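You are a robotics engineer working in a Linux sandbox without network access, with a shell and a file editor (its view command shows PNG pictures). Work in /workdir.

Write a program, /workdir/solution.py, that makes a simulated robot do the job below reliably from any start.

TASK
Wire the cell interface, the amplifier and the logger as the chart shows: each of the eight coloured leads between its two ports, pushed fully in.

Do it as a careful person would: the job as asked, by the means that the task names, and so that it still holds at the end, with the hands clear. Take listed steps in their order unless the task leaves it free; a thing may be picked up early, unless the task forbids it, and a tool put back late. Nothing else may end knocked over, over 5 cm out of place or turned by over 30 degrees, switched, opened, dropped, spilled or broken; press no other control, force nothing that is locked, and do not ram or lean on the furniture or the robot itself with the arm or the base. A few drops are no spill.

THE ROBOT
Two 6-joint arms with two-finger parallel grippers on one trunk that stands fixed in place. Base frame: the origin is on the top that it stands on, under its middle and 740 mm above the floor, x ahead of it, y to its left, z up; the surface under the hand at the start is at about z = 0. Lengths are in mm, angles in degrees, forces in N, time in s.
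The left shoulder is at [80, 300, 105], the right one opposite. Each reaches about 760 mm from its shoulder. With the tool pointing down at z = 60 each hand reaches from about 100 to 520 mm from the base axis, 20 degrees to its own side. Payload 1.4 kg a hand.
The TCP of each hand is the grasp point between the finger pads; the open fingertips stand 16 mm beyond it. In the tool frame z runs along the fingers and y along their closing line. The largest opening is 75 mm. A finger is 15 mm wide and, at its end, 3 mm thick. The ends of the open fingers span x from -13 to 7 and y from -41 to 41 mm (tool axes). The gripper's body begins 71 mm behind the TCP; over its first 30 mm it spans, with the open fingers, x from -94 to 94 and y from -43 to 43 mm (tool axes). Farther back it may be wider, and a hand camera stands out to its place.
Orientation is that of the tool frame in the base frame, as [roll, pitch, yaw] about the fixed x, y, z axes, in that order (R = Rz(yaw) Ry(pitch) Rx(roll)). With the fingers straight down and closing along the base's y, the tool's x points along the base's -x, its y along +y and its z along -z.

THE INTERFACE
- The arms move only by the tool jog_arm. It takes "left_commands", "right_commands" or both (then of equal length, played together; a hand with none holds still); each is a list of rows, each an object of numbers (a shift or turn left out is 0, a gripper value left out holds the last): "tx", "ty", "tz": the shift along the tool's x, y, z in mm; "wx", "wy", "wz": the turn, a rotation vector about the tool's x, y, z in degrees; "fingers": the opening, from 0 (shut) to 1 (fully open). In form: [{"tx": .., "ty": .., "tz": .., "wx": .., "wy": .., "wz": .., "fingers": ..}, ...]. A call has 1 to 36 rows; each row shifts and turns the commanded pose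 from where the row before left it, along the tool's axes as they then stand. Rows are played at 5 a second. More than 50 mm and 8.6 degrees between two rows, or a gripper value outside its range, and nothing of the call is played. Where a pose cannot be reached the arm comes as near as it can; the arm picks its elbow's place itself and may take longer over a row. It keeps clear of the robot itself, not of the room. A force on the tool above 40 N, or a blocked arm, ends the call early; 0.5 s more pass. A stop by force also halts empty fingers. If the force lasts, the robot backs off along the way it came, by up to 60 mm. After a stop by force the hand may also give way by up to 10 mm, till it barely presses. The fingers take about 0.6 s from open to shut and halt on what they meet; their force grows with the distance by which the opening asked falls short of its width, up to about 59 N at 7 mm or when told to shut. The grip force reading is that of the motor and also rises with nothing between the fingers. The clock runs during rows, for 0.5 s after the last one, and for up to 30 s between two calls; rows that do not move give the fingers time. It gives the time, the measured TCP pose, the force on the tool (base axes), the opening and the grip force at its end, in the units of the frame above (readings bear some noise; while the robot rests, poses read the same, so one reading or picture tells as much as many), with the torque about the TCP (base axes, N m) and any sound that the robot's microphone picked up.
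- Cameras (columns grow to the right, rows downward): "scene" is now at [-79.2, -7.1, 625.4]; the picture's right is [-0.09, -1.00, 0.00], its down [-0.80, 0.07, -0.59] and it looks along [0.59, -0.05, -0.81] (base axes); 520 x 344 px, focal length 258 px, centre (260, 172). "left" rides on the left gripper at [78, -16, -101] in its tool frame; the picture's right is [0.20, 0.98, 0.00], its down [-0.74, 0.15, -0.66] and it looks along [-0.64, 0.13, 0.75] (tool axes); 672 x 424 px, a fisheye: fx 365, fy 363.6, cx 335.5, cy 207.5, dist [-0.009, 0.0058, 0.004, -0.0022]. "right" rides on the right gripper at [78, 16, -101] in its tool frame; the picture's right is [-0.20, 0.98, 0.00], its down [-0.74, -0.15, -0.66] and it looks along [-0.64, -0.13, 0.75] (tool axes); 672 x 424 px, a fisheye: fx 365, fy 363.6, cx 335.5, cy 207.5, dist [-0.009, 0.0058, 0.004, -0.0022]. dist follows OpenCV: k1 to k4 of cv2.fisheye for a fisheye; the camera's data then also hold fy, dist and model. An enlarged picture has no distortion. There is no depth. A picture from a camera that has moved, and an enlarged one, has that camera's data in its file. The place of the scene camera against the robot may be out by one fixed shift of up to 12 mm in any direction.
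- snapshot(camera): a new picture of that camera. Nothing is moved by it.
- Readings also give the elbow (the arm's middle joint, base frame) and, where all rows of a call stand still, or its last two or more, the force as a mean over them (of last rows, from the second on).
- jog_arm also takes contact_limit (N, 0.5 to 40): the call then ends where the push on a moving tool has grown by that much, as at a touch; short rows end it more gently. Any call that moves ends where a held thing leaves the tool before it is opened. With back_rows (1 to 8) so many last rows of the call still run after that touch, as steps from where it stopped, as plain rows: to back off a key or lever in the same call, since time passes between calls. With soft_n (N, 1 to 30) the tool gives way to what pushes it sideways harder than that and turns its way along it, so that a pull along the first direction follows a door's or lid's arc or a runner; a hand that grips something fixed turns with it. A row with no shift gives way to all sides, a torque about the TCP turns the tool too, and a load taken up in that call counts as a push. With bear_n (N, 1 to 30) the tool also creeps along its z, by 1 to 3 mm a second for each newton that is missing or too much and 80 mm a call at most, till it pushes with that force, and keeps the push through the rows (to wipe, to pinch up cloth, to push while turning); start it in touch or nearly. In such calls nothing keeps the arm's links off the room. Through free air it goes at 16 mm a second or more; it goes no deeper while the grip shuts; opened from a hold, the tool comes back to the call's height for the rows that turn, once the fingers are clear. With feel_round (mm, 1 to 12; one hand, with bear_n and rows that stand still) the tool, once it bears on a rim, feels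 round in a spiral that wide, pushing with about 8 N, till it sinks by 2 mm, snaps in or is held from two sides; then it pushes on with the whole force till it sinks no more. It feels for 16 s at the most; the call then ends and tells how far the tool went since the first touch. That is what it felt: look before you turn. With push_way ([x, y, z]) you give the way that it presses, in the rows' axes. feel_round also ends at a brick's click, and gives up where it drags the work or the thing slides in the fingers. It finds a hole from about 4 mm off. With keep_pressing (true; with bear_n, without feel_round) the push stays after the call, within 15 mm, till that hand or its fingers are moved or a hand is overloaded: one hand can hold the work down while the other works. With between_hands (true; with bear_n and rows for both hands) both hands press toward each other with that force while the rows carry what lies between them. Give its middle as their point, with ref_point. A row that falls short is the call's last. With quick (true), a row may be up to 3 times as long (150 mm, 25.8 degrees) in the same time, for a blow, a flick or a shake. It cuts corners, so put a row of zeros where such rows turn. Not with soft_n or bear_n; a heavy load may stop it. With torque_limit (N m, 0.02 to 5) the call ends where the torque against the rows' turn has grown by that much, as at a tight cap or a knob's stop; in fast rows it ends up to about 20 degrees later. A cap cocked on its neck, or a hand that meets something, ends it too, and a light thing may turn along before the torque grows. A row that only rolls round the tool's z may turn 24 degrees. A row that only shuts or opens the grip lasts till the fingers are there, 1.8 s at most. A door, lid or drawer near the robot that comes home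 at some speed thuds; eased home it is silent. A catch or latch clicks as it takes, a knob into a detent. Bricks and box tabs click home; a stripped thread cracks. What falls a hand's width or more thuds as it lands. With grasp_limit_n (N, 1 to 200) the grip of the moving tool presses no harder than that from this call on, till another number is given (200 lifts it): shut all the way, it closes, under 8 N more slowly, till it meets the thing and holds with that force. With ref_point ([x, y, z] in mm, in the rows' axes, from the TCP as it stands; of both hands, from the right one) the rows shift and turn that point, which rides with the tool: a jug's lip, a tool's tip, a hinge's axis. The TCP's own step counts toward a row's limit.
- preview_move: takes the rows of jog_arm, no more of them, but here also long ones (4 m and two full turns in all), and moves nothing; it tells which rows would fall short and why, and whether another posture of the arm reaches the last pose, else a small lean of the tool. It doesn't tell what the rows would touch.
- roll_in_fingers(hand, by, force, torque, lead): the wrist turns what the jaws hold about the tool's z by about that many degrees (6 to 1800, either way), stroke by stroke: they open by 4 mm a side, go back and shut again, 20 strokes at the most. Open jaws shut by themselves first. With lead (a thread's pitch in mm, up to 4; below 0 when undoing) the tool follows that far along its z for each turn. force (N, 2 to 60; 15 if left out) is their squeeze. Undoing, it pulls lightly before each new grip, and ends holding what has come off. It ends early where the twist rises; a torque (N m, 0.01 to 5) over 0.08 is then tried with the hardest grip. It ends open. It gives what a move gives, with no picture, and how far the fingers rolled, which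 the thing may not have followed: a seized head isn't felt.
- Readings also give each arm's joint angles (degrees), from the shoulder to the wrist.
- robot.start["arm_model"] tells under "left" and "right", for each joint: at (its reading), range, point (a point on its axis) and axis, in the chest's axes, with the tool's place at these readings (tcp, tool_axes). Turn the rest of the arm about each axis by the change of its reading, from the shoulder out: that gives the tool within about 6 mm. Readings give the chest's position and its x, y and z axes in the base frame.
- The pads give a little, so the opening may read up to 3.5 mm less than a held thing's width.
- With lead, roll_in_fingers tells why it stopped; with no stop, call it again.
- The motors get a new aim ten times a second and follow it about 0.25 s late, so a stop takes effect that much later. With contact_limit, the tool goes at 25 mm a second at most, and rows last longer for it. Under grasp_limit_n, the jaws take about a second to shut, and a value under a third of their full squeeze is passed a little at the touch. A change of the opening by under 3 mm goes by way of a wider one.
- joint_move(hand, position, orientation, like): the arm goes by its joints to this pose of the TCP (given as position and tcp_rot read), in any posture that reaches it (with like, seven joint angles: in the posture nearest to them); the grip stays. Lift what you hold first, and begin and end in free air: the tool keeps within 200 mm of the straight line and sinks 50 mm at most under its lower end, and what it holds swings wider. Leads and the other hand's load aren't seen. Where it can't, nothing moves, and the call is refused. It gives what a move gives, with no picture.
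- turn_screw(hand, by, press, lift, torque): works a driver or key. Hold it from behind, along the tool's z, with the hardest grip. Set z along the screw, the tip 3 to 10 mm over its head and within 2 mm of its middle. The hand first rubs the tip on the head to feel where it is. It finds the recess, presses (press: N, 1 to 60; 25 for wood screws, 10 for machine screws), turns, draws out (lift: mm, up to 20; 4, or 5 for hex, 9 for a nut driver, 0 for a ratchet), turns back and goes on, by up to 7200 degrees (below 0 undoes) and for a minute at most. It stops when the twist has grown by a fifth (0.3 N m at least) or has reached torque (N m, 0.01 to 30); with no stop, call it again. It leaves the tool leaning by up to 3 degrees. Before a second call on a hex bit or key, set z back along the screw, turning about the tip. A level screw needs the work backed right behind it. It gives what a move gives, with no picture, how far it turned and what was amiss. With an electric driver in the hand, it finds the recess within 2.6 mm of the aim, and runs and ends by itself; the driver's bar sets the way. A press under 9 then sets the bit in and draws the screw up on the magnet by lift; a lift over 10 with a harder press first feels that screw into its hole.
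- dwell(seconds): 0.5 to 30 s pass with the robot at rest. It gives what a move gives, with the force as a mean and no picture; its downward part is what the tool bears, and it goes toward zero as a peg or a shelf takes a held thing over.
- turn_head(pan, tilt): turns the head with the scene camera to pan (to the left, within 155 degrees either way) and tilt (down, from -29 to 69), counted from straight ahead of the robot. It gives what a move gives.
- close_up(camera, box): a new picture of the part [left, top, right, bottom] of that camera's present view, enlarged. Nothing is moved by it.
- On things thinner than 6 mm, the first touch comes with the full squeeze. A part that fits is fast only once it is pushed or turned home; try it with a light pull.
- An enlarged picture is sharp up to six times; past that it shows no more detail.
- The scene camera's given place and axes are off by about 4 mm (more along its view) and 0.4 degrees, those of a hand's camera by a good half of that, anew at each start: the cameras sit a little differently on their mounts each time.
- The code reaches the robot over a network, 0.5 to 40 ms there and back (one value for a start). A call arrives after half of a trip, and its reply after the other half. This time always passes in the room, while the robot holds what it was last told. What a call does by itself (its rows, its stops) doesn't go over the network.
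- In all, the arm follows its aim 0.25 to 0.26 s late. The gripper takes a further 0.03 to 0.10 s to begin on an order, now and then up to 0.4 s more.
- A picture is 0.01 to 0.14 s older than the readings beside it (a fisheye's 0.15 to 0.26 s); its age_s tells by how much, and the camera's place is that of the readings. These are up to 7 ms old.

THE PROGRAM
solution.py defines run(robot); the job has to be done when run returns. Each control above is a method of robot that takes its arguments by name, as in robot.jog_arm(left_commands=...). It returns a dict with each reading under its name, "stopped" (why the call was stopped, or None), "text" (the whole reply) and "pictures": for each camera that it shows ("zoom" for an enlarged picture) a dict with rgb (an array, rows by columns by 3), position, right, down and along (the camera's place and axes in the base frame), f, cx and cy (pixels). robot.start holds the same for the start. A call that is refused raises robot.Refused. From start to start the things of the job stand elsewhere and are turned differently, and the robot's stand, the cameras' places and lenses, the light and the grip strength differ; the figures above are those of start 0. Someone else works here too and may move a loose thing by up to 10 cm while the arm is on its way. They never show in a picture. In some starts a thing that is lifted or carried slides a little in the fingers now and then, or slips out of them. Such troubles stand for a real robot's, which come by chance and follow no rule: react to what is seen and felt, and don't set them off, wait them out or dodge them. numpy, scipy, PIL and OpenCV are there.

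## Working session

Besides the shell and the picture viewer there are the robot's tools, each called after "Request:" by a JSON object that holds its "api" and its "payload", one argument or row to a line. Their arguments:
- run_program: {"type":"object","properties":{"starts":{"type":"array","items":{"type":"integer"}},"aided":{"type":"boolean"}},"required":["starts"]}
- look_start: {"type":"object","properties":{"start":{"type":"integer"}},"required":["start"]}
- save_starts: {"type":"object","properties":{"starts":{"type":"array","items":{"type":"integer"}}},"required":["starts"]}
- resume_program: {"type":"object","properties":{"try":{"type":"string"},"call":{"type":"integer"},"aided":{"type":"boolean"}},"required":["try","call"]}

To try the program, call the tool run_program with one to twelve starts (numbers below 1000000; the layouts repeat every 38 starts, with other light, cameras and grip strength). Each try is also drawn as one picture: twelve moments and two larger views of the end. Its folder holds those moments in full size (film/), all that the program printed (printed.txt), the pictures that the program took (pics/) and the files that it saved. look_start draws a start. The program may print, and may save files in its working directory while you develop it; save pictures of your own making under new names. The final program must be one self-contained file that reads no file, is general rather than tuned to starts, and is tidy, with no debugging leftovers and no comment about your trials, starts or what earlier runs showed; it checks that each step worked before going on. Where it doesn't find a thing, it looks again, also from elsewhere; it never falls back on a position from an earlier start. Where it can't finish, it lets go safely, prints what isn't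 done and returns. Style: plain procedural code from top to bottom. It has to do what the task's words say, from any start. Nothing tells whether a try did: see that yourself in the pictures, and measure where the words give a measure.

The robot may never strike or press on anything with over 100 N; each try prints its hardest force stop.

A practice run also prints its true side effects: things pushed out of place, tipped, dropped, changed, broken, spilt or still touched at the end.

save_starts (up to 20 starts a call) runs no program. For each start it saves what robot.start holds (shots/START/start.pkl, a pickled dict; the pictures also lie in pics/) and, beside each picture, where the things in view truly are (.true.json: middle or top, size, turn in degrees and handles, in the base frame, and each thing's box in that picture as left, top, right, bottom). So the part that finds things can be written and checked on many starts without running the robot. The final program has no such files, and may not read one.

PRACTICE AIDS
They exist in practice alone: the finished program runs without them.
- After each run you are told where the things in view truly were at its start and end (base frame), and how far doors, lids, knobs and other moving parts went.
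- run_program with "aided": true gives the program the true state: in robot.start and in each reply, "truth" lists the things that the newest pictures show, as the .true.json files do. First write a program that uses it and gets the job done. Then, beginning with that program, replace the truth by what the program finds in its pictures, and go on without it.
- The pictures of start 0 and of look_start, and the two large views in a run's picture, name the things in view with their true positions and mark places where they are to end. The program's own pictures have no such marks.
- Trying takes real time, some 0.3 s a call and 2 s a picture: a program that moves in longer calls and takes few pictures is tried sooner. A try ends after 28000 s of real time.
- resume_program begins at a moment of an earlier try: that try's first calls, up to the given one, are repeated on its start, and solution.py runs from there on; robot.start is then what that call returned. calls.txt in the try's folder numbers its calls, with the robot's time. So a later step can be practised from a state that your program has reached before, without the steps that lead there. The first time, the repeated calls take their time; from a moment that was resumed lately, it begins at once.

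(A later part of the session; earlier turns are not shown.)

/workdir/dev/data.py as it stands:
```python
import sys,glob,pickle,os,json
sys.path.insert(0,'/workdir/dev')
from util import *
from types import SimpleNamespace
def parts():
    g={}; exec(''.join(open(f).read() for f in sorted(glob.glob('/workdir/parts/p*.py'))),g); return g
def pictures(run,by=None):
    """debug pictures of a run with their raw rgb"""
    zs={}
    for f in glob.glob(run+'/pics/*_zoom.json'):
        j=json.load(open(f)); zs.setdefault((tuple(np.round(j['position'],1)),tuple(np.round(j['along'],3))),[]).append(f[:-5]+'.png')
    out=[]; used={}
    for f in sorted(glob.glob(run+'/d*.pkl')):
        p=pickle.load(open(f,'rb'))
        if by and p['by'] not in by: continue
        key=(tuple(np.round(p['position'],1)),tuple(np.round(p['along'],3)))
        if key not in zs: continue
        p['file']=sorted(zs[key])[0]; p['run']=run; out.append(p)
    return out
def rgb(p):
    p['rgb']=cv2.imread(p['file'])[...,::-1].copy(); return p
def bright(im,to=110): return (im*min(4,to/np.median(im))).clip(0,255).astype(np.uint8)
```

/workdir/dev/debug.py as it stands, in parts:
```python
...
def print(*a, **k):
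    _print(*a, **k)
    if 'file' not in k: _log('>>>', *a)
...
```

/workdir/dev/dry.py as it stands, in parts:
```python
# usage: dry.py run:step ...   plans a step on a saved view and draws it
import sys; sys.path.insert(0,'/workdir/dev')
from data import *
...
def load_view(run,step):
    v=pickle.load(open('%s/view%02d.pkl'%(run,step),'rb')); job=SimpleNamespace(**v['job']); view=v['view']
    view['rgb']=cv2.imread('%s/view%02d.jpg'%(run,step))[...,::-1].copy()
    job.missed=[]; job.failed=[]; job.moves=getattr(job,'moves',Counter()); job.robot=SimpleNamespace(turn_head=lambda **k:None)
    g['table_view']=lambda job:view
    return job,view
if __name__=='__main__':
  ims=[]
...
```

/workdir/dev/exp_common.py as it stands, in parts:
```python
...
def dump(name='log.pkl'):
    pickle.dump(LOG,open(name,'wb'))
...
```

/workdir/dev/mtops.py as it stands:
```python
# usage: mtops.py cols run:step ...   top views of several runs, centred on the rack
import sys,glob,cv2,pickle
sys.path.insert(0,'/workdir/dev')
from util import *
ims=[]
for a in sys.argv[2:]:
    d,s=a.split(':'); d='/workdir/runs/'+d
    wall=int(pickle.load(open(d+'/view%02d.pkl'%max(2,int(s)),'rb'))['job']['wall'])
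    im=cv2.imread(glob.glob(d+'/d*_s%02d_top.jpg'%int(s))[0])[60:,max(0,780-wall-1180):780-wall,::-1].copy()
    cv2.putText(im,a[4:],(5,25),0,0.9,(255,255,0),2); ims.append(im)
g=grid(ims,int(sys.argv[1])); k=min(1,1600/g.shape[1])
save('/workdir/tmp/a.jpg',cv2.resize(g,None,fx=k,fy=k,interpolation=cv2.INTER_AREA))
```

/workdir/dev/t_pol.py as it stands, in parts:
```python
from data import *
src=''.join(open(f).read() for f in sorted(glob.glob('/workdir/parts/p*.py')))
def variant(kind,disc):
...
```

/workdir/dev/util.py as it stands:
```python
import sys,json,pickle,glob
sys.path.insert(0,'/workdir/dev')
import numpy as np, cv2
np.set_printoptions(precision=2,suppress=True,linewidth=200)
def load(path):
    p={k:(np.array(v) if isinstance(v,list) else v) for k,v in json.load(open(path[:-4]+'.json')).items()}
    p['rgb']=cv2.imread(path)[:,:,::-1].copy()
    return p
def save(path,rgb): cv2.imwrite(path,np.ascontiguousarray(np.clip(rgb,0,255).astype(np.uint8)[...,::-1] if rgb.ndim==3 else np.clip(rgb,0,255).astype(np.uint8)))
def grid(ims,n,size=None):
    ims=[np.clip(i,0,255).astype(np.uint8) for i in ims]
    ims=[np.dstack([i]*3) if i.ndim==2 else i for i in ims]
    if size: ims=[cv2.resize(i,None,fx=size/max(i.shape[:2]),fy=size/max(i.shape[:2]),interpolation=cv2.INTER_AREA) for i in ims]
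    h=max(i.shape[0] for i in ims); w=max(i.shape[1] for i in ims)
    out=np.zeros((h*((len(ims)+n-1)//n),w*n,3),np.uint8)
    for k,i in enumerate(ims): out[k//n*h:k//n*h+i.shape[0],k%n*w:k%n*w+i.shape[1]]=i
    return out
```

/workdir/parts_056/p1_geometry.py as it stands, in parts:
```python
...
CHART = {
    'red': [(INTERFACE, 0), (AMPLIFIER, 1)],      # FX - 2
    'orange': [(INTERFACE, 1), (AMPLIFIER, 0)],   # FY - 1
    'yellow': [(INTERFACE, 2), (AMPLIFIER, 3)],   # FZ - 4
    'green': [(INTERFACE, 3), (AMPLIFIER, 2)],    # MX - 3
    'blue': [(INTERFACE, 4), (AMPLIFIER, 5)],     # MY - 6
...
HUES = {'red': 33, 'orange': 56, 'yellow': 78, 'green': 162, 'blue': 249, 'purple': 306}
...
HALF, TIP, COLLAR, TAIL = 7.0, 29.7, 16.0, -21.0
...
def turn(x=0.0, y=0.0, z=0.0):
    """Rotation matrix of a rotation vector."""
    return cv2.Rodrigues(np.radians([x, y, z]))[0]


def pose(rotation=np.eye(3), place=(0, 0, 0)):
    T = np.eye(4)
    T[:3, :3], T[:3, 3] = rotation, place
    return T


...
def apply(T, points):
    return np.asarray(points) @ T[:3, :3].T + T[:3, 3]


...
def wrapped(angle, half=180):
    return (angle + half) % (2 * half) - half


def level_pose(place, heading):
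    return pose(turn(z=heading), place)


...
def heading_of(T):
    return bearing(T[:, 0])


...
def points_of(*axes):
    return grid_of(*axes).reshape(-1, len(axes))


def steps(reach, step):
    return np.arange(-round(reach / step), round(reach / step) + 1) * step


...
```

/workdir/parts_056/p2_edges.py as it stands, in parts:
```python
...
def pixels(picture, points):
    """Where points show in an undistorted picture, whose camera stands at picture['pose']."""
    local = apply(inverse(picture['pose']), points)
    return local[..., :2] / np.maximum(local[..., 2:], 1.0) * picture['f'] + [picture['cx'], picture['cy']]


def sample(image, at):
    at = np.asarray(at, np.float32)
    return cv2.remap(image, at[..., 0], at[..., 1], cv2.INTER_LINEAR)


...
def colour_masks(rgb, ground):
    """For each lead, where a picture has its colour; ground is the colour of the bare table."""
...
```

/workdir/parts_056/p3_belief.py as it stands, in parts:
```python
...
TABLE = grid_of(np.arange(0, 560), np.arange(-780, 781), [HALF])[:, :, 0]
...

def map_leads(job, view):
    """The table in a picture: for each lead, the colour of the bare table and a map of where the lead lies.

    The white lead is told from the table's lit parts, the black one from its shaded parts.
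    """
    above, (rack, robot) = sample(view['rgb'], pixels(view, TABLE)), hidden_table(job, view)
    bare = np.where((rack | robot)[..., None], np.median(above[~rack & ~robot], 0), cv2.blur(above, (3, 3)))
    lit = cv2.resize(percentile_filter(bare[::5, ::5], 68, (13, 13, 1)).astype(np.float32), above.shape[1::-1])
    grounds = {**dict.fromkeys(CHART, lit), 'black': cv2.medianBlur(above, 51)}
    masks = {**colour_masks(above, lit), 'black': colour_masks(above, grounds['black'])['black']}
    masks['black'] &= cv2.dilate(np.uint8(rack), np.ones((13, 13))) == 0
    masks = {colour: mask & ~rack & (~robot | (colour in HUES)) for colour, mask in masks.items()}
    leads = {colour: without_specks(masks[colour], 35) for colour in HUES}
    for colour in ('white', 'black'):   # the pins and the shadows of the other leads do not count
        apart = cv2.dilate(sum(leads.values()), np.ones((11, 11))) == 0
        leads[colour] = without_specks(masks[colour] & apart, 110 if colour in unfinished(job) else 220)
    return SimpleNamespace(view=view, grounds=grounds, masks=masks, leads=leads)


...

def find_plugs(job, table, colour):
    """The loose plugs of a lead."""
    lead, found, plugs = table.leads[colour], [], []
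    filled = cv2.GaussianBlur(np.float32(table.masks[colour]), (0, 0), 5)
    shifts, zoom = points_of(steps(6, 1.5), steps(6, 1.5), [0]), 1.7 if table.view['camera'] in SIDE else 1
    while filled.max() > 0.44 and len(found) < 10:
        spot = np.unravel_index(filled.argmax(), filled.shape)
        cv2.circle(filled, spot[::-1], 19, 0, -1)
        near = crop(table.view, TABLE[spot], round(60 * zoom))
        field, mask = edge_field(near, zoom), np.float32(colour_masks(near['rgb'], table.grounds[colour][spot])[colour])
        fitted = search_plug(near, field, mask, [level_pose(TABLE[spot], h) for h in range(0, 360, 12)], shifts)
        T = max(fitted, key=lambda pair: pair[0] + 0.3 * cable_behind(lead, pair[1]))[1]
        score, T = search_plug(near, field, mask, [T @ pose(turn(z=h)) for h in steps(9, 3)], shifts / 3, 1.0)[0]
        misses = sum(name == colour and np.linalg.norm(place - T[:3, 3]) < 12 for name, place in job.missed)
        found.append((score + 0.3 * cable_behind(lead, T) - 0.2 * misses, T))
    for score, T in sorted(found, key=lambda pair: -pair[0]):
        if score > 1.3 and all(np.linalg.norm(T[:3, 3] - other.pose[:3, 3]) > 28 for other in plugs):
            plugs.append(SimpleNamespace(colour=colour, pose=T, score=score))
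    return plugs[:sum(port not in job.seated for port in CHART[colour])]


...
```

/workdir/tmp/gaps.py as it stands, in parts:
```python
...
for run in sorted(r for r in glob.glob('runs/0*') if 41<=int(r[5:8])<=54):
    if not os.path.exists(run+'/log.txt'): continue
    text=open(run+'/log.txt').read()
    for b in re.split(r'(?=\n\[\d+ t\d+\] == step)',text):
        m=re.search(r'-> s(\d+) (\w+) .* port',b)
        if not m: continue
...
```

View /workdir/tmp/a.jpg

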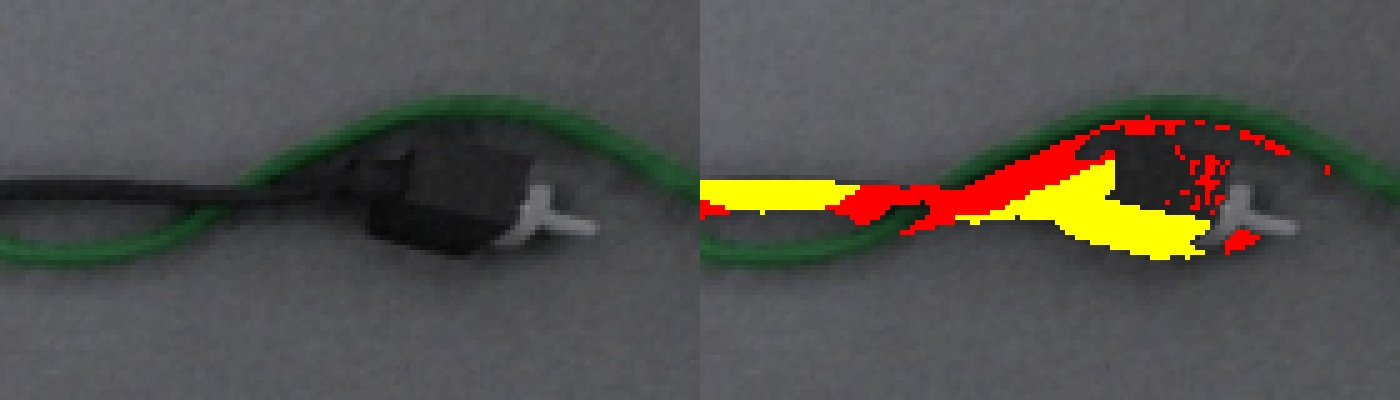

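```bash
cd /workdir && cat > tmp/blk.py <<'E'
import sys,re; sys.path.insert(0,'/workdir/dev')
from dry import *
from multiprocessing import Pool
src=''.join(open(f).read() for f in sorted(glob.glob('/workdir/parts/p*.py')))
def variant(*subs):
    s=src
    for a,b in subs:
        assert s.count(a)==1,a; s=s.replace(a,b)
    G={}; exec(s,G); return G
exec(open(sys.argv[1]).read())
def cases():
    out=[('runs/057_start1025',5,np.array([222,-487.]),-100)]
    for run in sorted(r for r in glob.glob('runs/0*') if int(r[5:8])>=41 and os.path.exists(r+'/log.txt')):
        text=open(run+'/log.txt').read()
        for b in re.split(r'(?=\n\[\d+ t\d+\] == step)',text):
            m=re.search(r'-> s(\d+) black \[\s*(-?\d+)\.\s+(-?\d+)\.\s*\] (-?\d+)',b); l=re.search(r'lying off \[([^\]]*)\] score ([\d.]+)',b)
            if m and l and float(l.group(2))>0.4 and 'DRAW' not in b:
                off=np.array(l.group(1).split(),float); h=float(m.group(4))
                out.append((run,int(m.group(1)),np.array([float(m.group(2)),float(m.group(3))])+turn(z=h)[:2,:2]@off[:2],h+off[5]))
    return out
def one(c):
    cv2.setNumThreads(1); job,view=load_view(c[0],c[1]); r=[]
    n=sum(p not in job.seated for p in CHART['black']); t0=None
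    for G in V:
        t=G['map_leads'](job,view); P=G['find_plugs'](job,t,'black')
        good=[p for p in P if np.linalg.norm(p.pose[:2,3]-c[2])<15 and abs(wrapped(heading_of(p.pose)-c[3]))<30]
        r.append((good[0].score if good else 0,[(p.pose[:2,3].round().tolist(),round(heading_of(p.pose)),round(float(p.score),2)) for p in P],n,int(t.leads['black'].sum())))
    return r
if __name__=='__main__':
    C=cases()
    if len(sys.argv)>2: C=[c for i,c in enumerate(C) if i%int(sys.argv[2])==0]
    print(len(C),flush=True)
    with Pool(2) as p: R=p.map(one,C,2)
    pickle.dump((C,R),open('tmp/blk.pkl','wb'))
    S=np.array([[x[0] for x in r] for r in R])
    print('missed',(S==0).sum(0),'below 1.65',(S<1.65).sum(0),'p10',np.percentile(S,10,axis=0).round(2),'median',np.median(S,0).round(2))
    for c,s in zip(C,S):
        if s.min()<1.6: print(c[0][5:],c[1],s.round(2))
E
cat > tmp/blkv.py <<'E'
V=[variant(),variant(("(light < 0.6)","(light < 0.66)")),variant(("(light < 0.6)","(light < 0.72)"))]
E
time python tmp/blk.py tmp/blkv.py 2
```

```text
91
missed [1 2 0] below 1.65 [2 2 0] p10 [1.95 1.93 1.91] median [2.08 2.08 2.06]
057_start1025 5 [0.   0.   1.79]
052_start151 6 [1.5  0.   1.75]
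real	5m18.890s
user	10m4.682s
sys	0m11.178s
```

```bash
cd /workdir && python - <<'E'
import pickle,numpy as np
C,R=pickle.load(open('tmp/blk.pkl','rb'))
N=np.array([[x[3] for x in r] for r in R]); print(np.percentile(N,[5,25,50,75,95,100],axis=0))
for c,r in zip(C,R):
    if r[0][2]==2 and (len(r[0][1])!=len(r[2][1]) or any(np.linalg.norm(np.array(sorted(a[0] for a in r[0][1]))-np.array(sorted(a[0] for a in r[2][1])),axis=1)>12)): print(c[0][5:],c[1],r[0][1],r[2][1])
E
cat > tmp/b2.py <<'E'
import sys; sys.argv=['x','tmp/blkv.py']; exec(open('tmp/blk.py').read().split("if __name__")[0])
for run,step in (('057_start1025',6),('057_start1025',10),('057_start1025',14),('057_start1025',26),('054_start170',21),('054_start170',29),('054_start170',34)):
    job,view=load_view('runs/'+run,step)
    print(run,step,[[(p.pose[:2,3].round().tolist(),round(heading_of(p.pose)),round(float(p.score),2)) for p in G['find_plugs'](job,G['map_leads'](job,view),'black')] for G in (V[0],V[2])])
E
python tmp/b2.py
```

```text
[[1611.  1958.5 2204. ]
 [2102.  2349.  2707.5]
 [2585.  2933.  3359. ]
 [2984.5 3342.  3982. ]
 [3282.  4174.  5122. ]
 [4099.  5014.  5802. ]]
052_start55 18 [([281.0, 287.0], 90, 2.13)] [([281.0, 287.0], 90, 2.13), ([277.0, 184.0], 150, 1.32)]
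054_start189 2 [([374.0, -14.0], 87, 2.04), ([376.0, -370.0], -87, 1.94)] [([376.0, -14.0], 90, 2.03), ([376.0, -370.0], -87, 1.95)]
057_start1025 6 [[([222.0, -454.0], 102, 1.56)], [([222.0, -484.0], -102, 1.74)]]
057_start1025 10 [[([283.0, -320.0], -42, 1.51)], [([282.0, -320.0], -45, 1.61)]]
057_start1025 14 [[([395.0, -306.0], -12, 1.67)], [([393.0, -307.0], -12, 1.7)]]
057_start1025 26 [[([286.0, -228.0], 177, 1.73)], [([288.0, -227.0], 174, 1.79)]]
054_start170 21 [[([194.0, -533.0], -57, 1.5), ([346.0, 88.0], 117, 1.4)], [([170.0, -526.0], 138, 1.53), ([198.0, -419.0], -69, 1.5)]]
054_start170 29 [[([195.0, -407.0], -111, 2.08), ([206.0, -222.0], 42, 1.69)], [([195.0, -407.0], -111, 2.06), ([206.0, -222.0], 57, 1.72)]]
054_start170 34 [[([282.0, -384.0], 156, 1.46)], [([287.0, -384.0], 171, 1.64)]]
```

```bash
cd /workdir && cat > tmp/b3.py <<'E'
import sys; sys.path.insert(0,'/workdir/dev')
from dry import *
C,R=pickle.load(open('tmp/blk.pkl','rb')); out=[]
for c,r in zip(C,R):
    job,view=load_view(c[0],c[1])
    above=sample(view['rgb'],pixels(view,TABLE)); med=cv2.medianBlur(above,51)
    P=level_pose([*c[2],HALF],c[3])
    near=[p for p in r[2][1] if np.linalg.norm(np.array(p[0])-c[2])<15]
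    P=level_pose([*near[0][0],HALF],near[0][1])
    top=np.median(sample(view['rgb'],pixels(view,apply(P,points_of(steps(6,2),steps(4,2),[HALF])))[None])[0],0)
    gr=med[int(P[0,3]),int(P[1,3])+780]
    out.append((((top+1)/(gr+1.)).max(),c[0][5:],c[1],P[:2,3].round(),gr))
out.sort(key=lambda o:-o[0])
for o in out[:14]: print('%.2f'%o[0],*o[1:])
print(np.percentile([o[0] for o in out],[10,50,75,90]))
E
python tmp/b3.py
```

```text
0.68 057_start1025 5 [ 222. -484.] [37 44 40]
0.55 045_start69 9 [ 238. -337.] [48 48 50]
0.55 045_start94 4 [ 336. -654.] [74 73 71]
0.54 045_start41 9 [234.   2.] [80 67 65]
0.53 045_start44 7 [ 246. -489.] [61 63 58]
0.52 052_start151 4 [270. 246.] [108 108 109]
0.52 057_start1025 3 [269. 248.] [91 91 95]
0.52 053_start95 13 [ 180. -385.] [57 56 59]
0.52 054_start189 4 [272. 251.] [86 87 89]
0.51 052_start151 8 [246. 104.] [101 101 103]
0.51 041_start60 10 [ 234. -592.] [54 53 51]
0.51 041_start30 10 [ 248. -511.] [70 70 72]
0.51 054_start122 15 [ 182. -544.] [74 73 71]
0.50 045_start71 6 [ 339. -670.] [49 52 56]
[0.41 0.45 0.48 0.51]
```

```bash
cd /workdir && cat > tmp/b4.py <<'E'
import sys; sys.path.insert(0,'/workdir/dev')
from dry import *
job,view=load_view('runs/057_start1025',5); t=map_leads(job,view)
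above=sample(view['rgb'],pixels(view,TABLE))
print(t.grounds['black'][222,780-484],t.grounds['white'][222,780-484],above[180,780-484],above[270,780-484],[cv2.medianBlur(above,k)[222,780-484] for k in (51,71,91)])
E
python tmp/b4.py
```

```text
[37 44 40] [60.   61.   62.95] [63 63 65] [66 67 69] [array([37, 44, 40], dtype=uint8), array([57, 58, 59], dtype=uint8), array([61, 62, 64], dtype=uint8)]
```

```bash
cd /workdir && cat > tmp/blkv.py <<'E'
V=[variant(),variant(("medianBlur(above, 51)","medianBlur(above, 81)"))]
E
time python tmp/blk.py tmp/blkv.py 2; python - <<'E'
import pickle,numpy as np
C,R=pickle.load(open('/workdir/tmp/blk.pkl','rb'))
N=np.array([[x[3] for x in r] for r in R]); print(np.percentile(N,[5,25,50,75,95,100],axis=0))
for i in np.argsort(N[:,0]-N[:,1])[:6]: print(C[i][:2],N[i])
E
```

```text
91
missed [1 1] below 1.65 [2 1] p10 [1.95 1.94] median [2.08 2.08]
057_start1025 5 [0. 0.]
052_start151 6 [1.5  1.74]
[[1611.  1771. ]
 [2102.  2228. ]
 [2585.  2765. ]
 [2984.5 3314.5]
 [3282.  4145. ]
 [4099.  5351. ]]
('runs/041_start54', 12) [2534 4011]
('runs/054_start170', 27) [2998 4422]
('runs/051_start51', 16) [4099 5351]
('runs/054_start122', 15) [2872 4111]
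('runs/054_start117', 17) [3191 4426]
('runs/045_start69', 9) [1915 3104]
real	2m46.706s
user	5m13.848s
sys	0m10.237s
```

```bash
cd /workdir && cat > tmp/b5.py <<'E'
import sys; sys.argv=['x','tmp/blkv.py']; exec(open('tmp/blk.py').read().split("if __name__")[0])
ims=[]
for run,step in (('057_start1025',5),('041_start54',12),('054_start122',15)):
    job,view=load_view('runs/'+run,step)
    for G in V:
        t=G['map_leads'](job,view); print(run,[(p.pose[:2,3].round().tolist(),round(heading_of(p.pose)),round(float(p.score),2)) for p in G['find_plugs'](job,t,'black')])
        b=bright(sample(view['rgb'],pixels(view,TABLE))).copy(); b[t.masks['black']>0]=(255,0,0); b[t.leads['black']>0]=(255,255,0)
        ims.append(b[::-1,::-1][80:,500:1450])
G=grid(ims,2); save('tmp/a.jpg',cv2.resize(G,None,fx=0.84,fy=0.84,interpolation=cv2.INTER_AREA))
E
python tmp/b5.py
```

```text
057_start1025 [([223.0, -464.0], -84, 1.62)]
057_start1025 [([224.0, -462.0], 87, 1.75)]
041_start54 [([282.0, -430.0], -72, 1.95)]
041_start54 [([283.0, -430.0], -75, 1.95)]
054_start122 [([182.0, -544.0], -99, 2.12), ([257.0, -198.0], 75, 2.08)]
054_start122 [([182.0, -544.0], -99, 2.12), ([257.0, -198.0], 75, 2.08)]
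```

View /workdir/tmp/a.jpg

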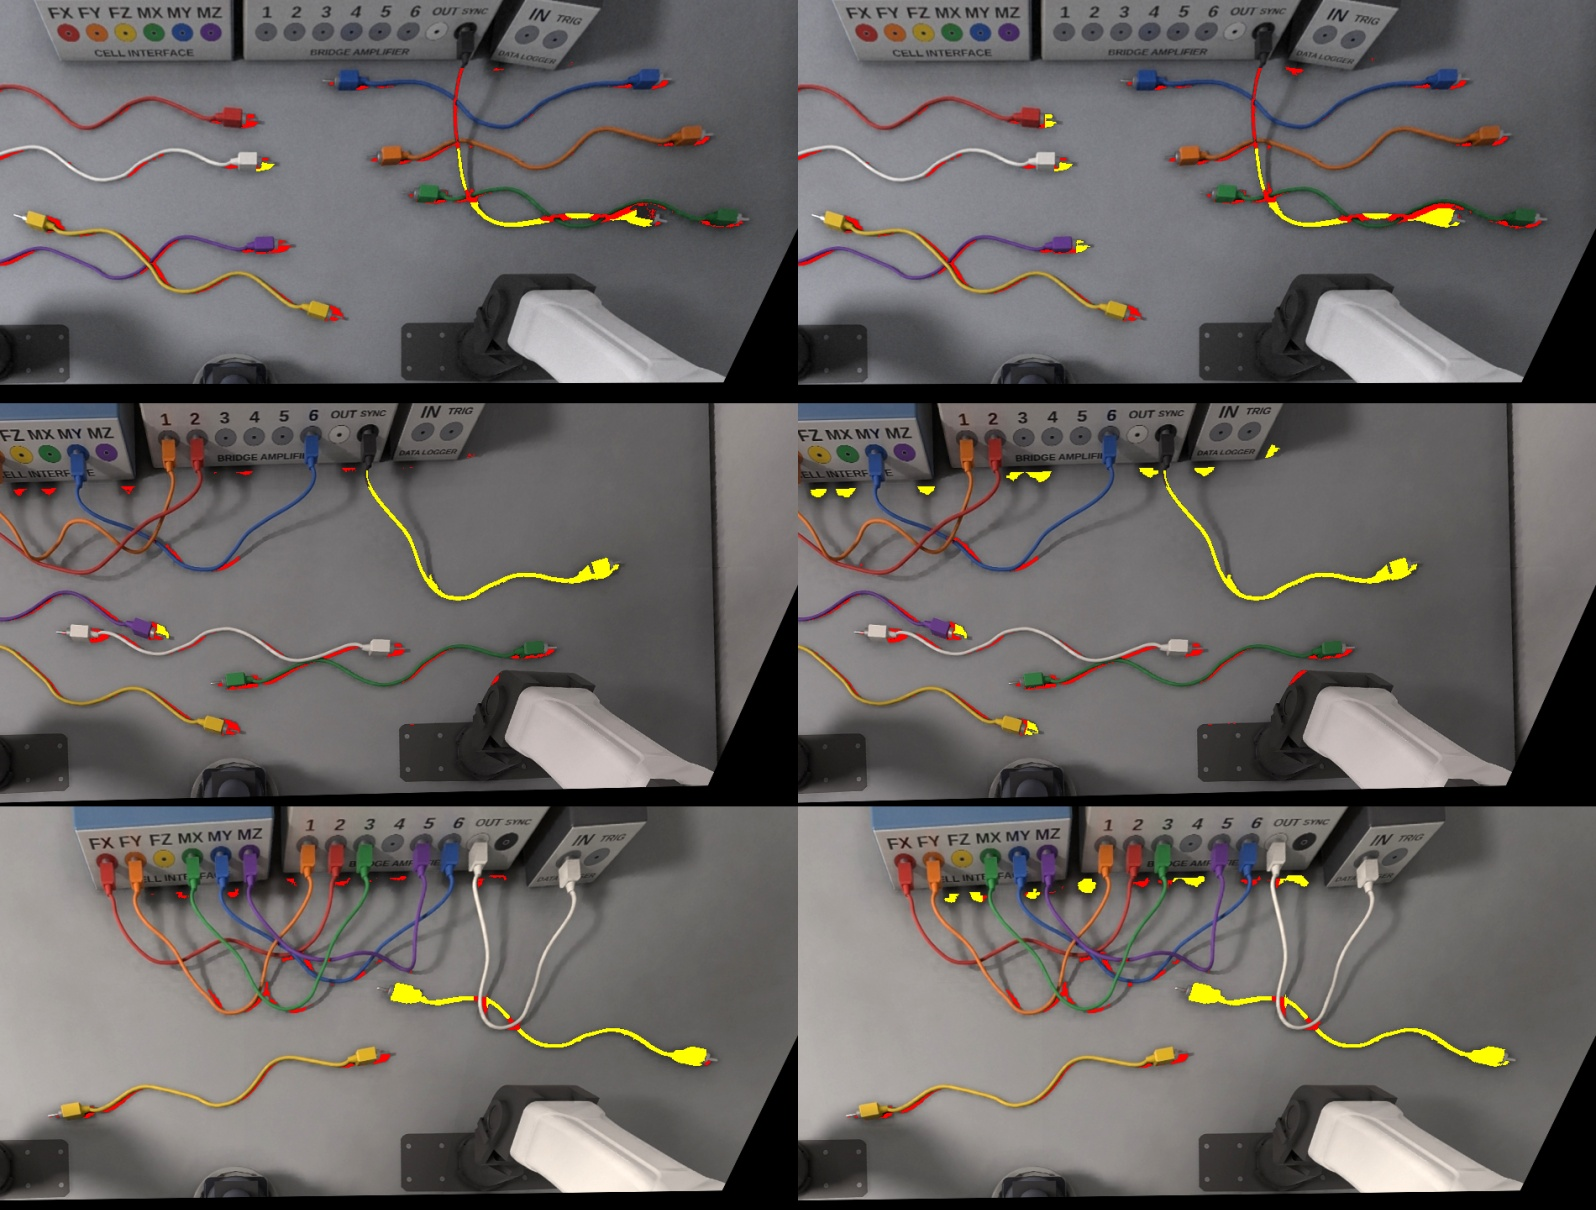

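```bash
cd /workdir && awk '/== step 9 /,/== step 10 /' runs/057_start1025/log.txt | cut -c1-170; awk '/== step 13 /,/== step 14 /' runs/057_start1025/log.txt | cut -c1-170; sed -n 178,202p runs/057_start1025/calls.txt | tr '\n' ';'; echo; python - <<'E'
import re,glob,os
for run in sorted(r for r in glob.glob('runs/0*') if int(r[5:8])>=51 and os.path.exists(r+'/log.txt')):
    B=re.split(r'(?=\n\[\d+ t\d+\] == step)',open(run+'/log.txt').read())
    for b,n in zip(B,B[1:]):
        m=re.search(r'-> (s\d+ .*DRAW.*?) cpu',b)
        if m: print(run[5:],re.search(r'plugs (.*)',b).group(1)[:60],'|',m.group(1),re.findall(r'>>> (.*)',b),re.findall(r'width ([\d.]+)',b),'=>',re.search(r'plugs (.*)',n).group(1)[:60])
E
python dev/mtops.py 2 057_start1025:9 057_start1025:10 057_start1018:16 057_start1018:23
```

```text
[178 t280] == step 9 seated 1 plugs bla(219,-423,96|1.43)
[178 t280]    -> s9 black [ 213. -335.] -86 right grasp 0 42 cost 1467 DRAW to [ 276.5 -306.5] -86  cpu 3.6
[185 t298] STOP stopped in row 4 (right hand): the force on the tool changed by as much as was asked; the commanded pose now l
[187 t302]   lay down, width 1.0
[202 t315] == step 10 seated 1 plugs bla(282,-319,-42|1.47)
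[291 t445] == step 13 seated 3 plugs bla(397,-302,6|1.41)
[291 t445]    -> s13 black [ 239. -281.] -78 left grasp 0 42 cost 450 DRAW to [ 303.  -252.4] -78  cpu 3.7
[300 t468]   lay down, width 1.6
[315 t480] == step 14 seated 3 plugs bla(395,-306,-9|1.64)
178 281.5 s close_up;179 292.3 s jog_arm;180 292.4 s close_up;181 294.5 s jog_arm;182 295.9 s jog_arm;183 296.6 s joint_move;184 297.8 s dwell;185 299.3 s jog_arm;186 300.6 s jog_arm;187 302.2 s jog_arm;188 304.1 s jog_arm;189 305.7 s jog_arm;190 307.0 s jog_arm;191 308.5 s jog_arm;192 315.3 s jog_arm;193 316.4 s turn_head;194 316.4 s snapshot;195 316.4 s close_up;196 316.5 s close_up;197 316.5 s close_up;198 316.6 s close_up;199 316.6 s close_up;200 316.6 s close_up;201 316.7 s close_up;202 316.7 s close_up;
051_start132  | s15 black [ 325. -172.] -40 right grasp 25 42 cost 2265 DRAW to [ 198.  -198.8] -40  [] ['0.0'] => bla(213,-141,78|2.10)
051_start52 ora(228,-260,-96|2.06) | s27 orange [ 231. -101.] -82 left grasp 0 42 cost 916 DRAW to [217.4  27.8] -82  [] ['1.1'] => ora(162,-221,-114|2.10)
052_start38 ora(384,-330,-72|1.88) | s7 orange [ 341. -169.] -59 left grasp 0 42 cost -534 DRAW to [235.7 -92.2] -59  [] ['1.0'] => ora(279,-228,-66|2.11)
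053_start98 pur(158,255,102|2.13) pur(256,-88,-69|2.07) | s17 purple [164. 221.] 110 right grasp 0 42 cost 4507 DRAW to [204.4  97.2] 110  [] ['1.8'] => pur(212,176,60|2.14) pur(256,-88,-69|2.07)
054_start170 bla(346,88,114|1.35) | s23 black [ 191. -459.] 73 right grasp 180 42 cost 2590 DRAW to [ 238.2 -511.3] 73  [] ['2.0'] => bla(220,-563,-51|1.77) bla(163,-416,147|1.73)
057_start1009 ora(228,-246,-102|1.93) | s9 orange [ 230. -158.] -98 left grasp 0 42 cost 791 DRAW to [165.  -45.3] -98  [] ['0.0'] => ora(204,-144,-66|2.17)
057_start1018 whi(291,-340,-9|1.37) | s16 white [ 176. -334.] -47 right grasp -25 4 cost -268 DRAW to [ 216.3 -210.4] -47  [] ['1.6'] => 
057_start1018  | s17 white [ 192. -176.] 56 right grasp 25 22 cost -129 DRAW to [ 255.6 -204.5] 56  [] ['2.0'] => gre(142,-543,-87|2.20) gre(131,-186,81|2.12)
057_start1025 bla(219,-423,96|1.43) | s9 black [ 213. -335.] -86 right grasp 0 42 cost 1467 DRAW to [ 276.5 -306.5] -86  [] ['1.0'] => bla(282,-319,-42|1.47)
057_start1025 bla(397,-302,6|1.41) | s13 black [ 239. -281.] -78 left grasp 0 42 cost 450 DRAW to [ 303.  -252.4] -78  [] ['1.6'] => bla(395,-306,-9|1.64)
```

View /workdir/tmp/a.jpg

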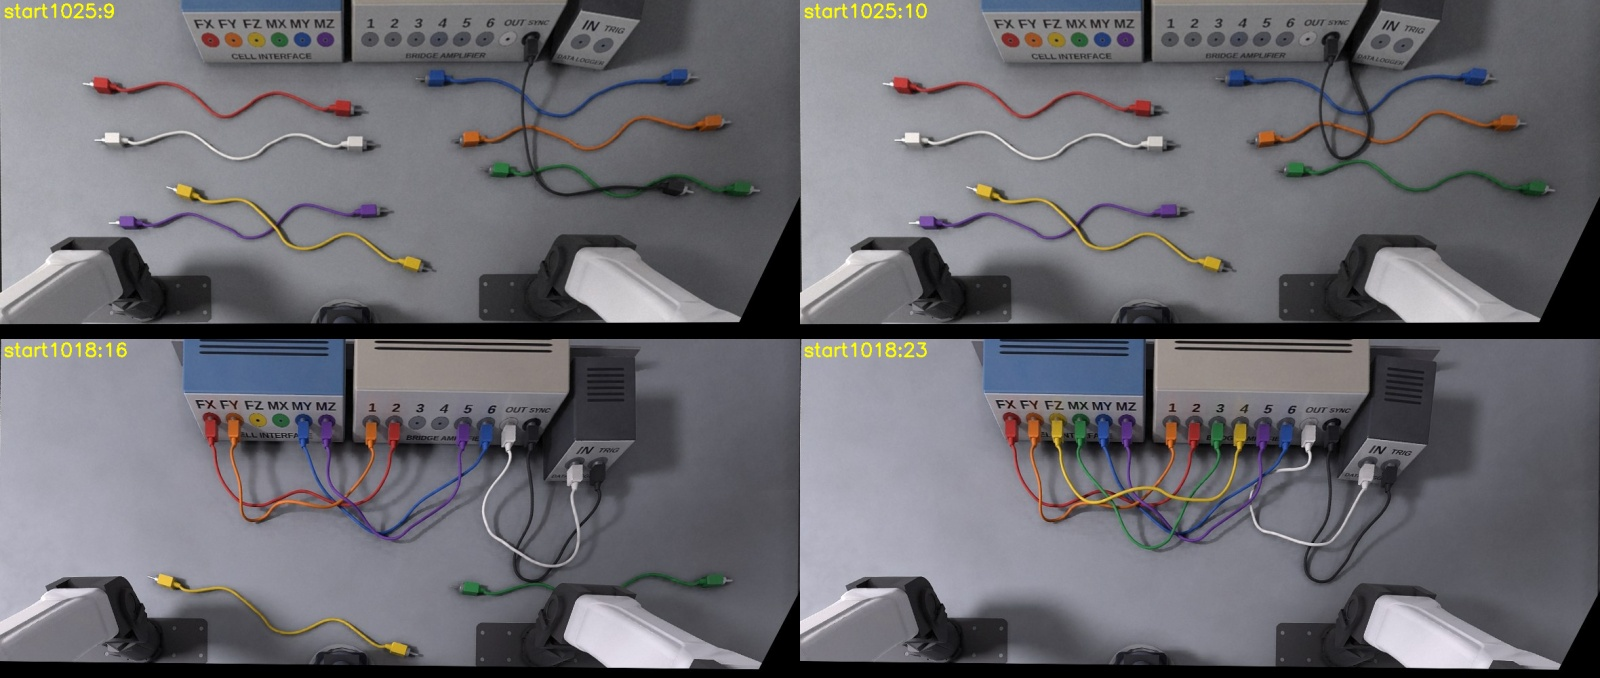

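```bash
cd /workdir && cat > tmp/col.py <<'E'
import sys,re; sys.path.insert(0,'/workdir/dev')
from dry import *
from multiprocessing import Pool
def one(run):
    cv2.setNumThreads(1); out=[]
    for p in pictures(run,['pick_plug']):
        if 'plug' not in p or 'args' not in p: continue
        plug=p['args'][0][1][0]; rgb(p)
        around = apply(plug.pose, points_of(steps(30, 5), [-25, -20, -15, 15, 20, 25], [-HALF]))
        ground = np.median(sample(p['rgb'], pixels(p, around)[None])[0], axis=0)
        body=sample(p['rgb'],pixels(p,apply(p['plug'],points_of(np.arange(-20,9,2),steps(2,2),steps(2,2))))[None])
        sh={c:float(m.mean()) for c,m in colour_masks(body,ground).items()}
        out.append((run,p['call'],plug.colour,p['score'],sh,p['file']))
    return out
if __name__=='__main__':
    runs=sorted(r for r in glob.glob('runs/0*') if int(r[5:8])>=45 and int(r[5:8])!=55)
    with Pool(2) as p: R=sum(p.map(one,runs,1),[])
    pickle.dump(R,open('tmp/col.pkl','wb')); print(len(R))
    for c in CHART:
        k=[r for r in R if r[2]==c and r[3]>=0.36]
        print(c,len(k),'own',np.percentile([r[4][c] for r in k],[0,2,10,50]).round(2),'hues',np.percentile([max(v for n,v in r[4].items() if n!=c and n in HUES) for r in k],[90,98,100]).round(2),'white',np.percentile([r[4]['white'] for r in k],[90,98,100]).round(2),'black',np.percentile([r[4]['black'] for r in k],[90,98,100]).round(2))
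    for r in R:
        if r[3]>=0.36 and max(r[4],key=r[4].get)!=r[2]: print(r[0],r[1],r[2],round(r[3],2),{k:round(v,2) for k,v in r[4].items() if v})
E
time python tmp/col.py
```

```text
1366
red 165 own [0.78 0.94 1.   1.  ] hues [0. 0. 0.] white [0.   0.   0.16] black [0.   0.   0.01]
orange 168 own [0.93 1.   1.   1.  ] hues [0.   0.   0.01] white [0.   0.   0.05] black [0. 0. 0.]
yellow 153 own [0.68 0.79 1.   1.  ] hues [0.   0.   0.01] white [0.   0.   0.14] black [0.   0.   0.33]
green 167 own [0.55 0.56 0.87 1.  ] hues [0. 0. 0.] white [0.   0.11 0.42] black [0.   0.   0.01]
blue 181 own [0.63 1.   1.   1.  ] hues [0. 0. 0.] white [0. 0. 0.] black [0. 0. 0.]
purple 147 own [0.53 0.53 0.56 1.  ] hues [0. 0. 0.] white [0.03 0.42 0.44] black [0.   0.   0.02]
white 212 own [0.33 0.48 0.66 0.71] hues [0. 0. 0.] white [1. 1. 1.] black [0.07 0.09 0.19]
black 152 own [0.53 0.53 0.56 0.9 ] hues [0.   0.01 0.01] white [0.   0.   0.03] black [1. 1. 1.]
real	0m17.849s
user	0m26.228s
sys	0m1.984s
```

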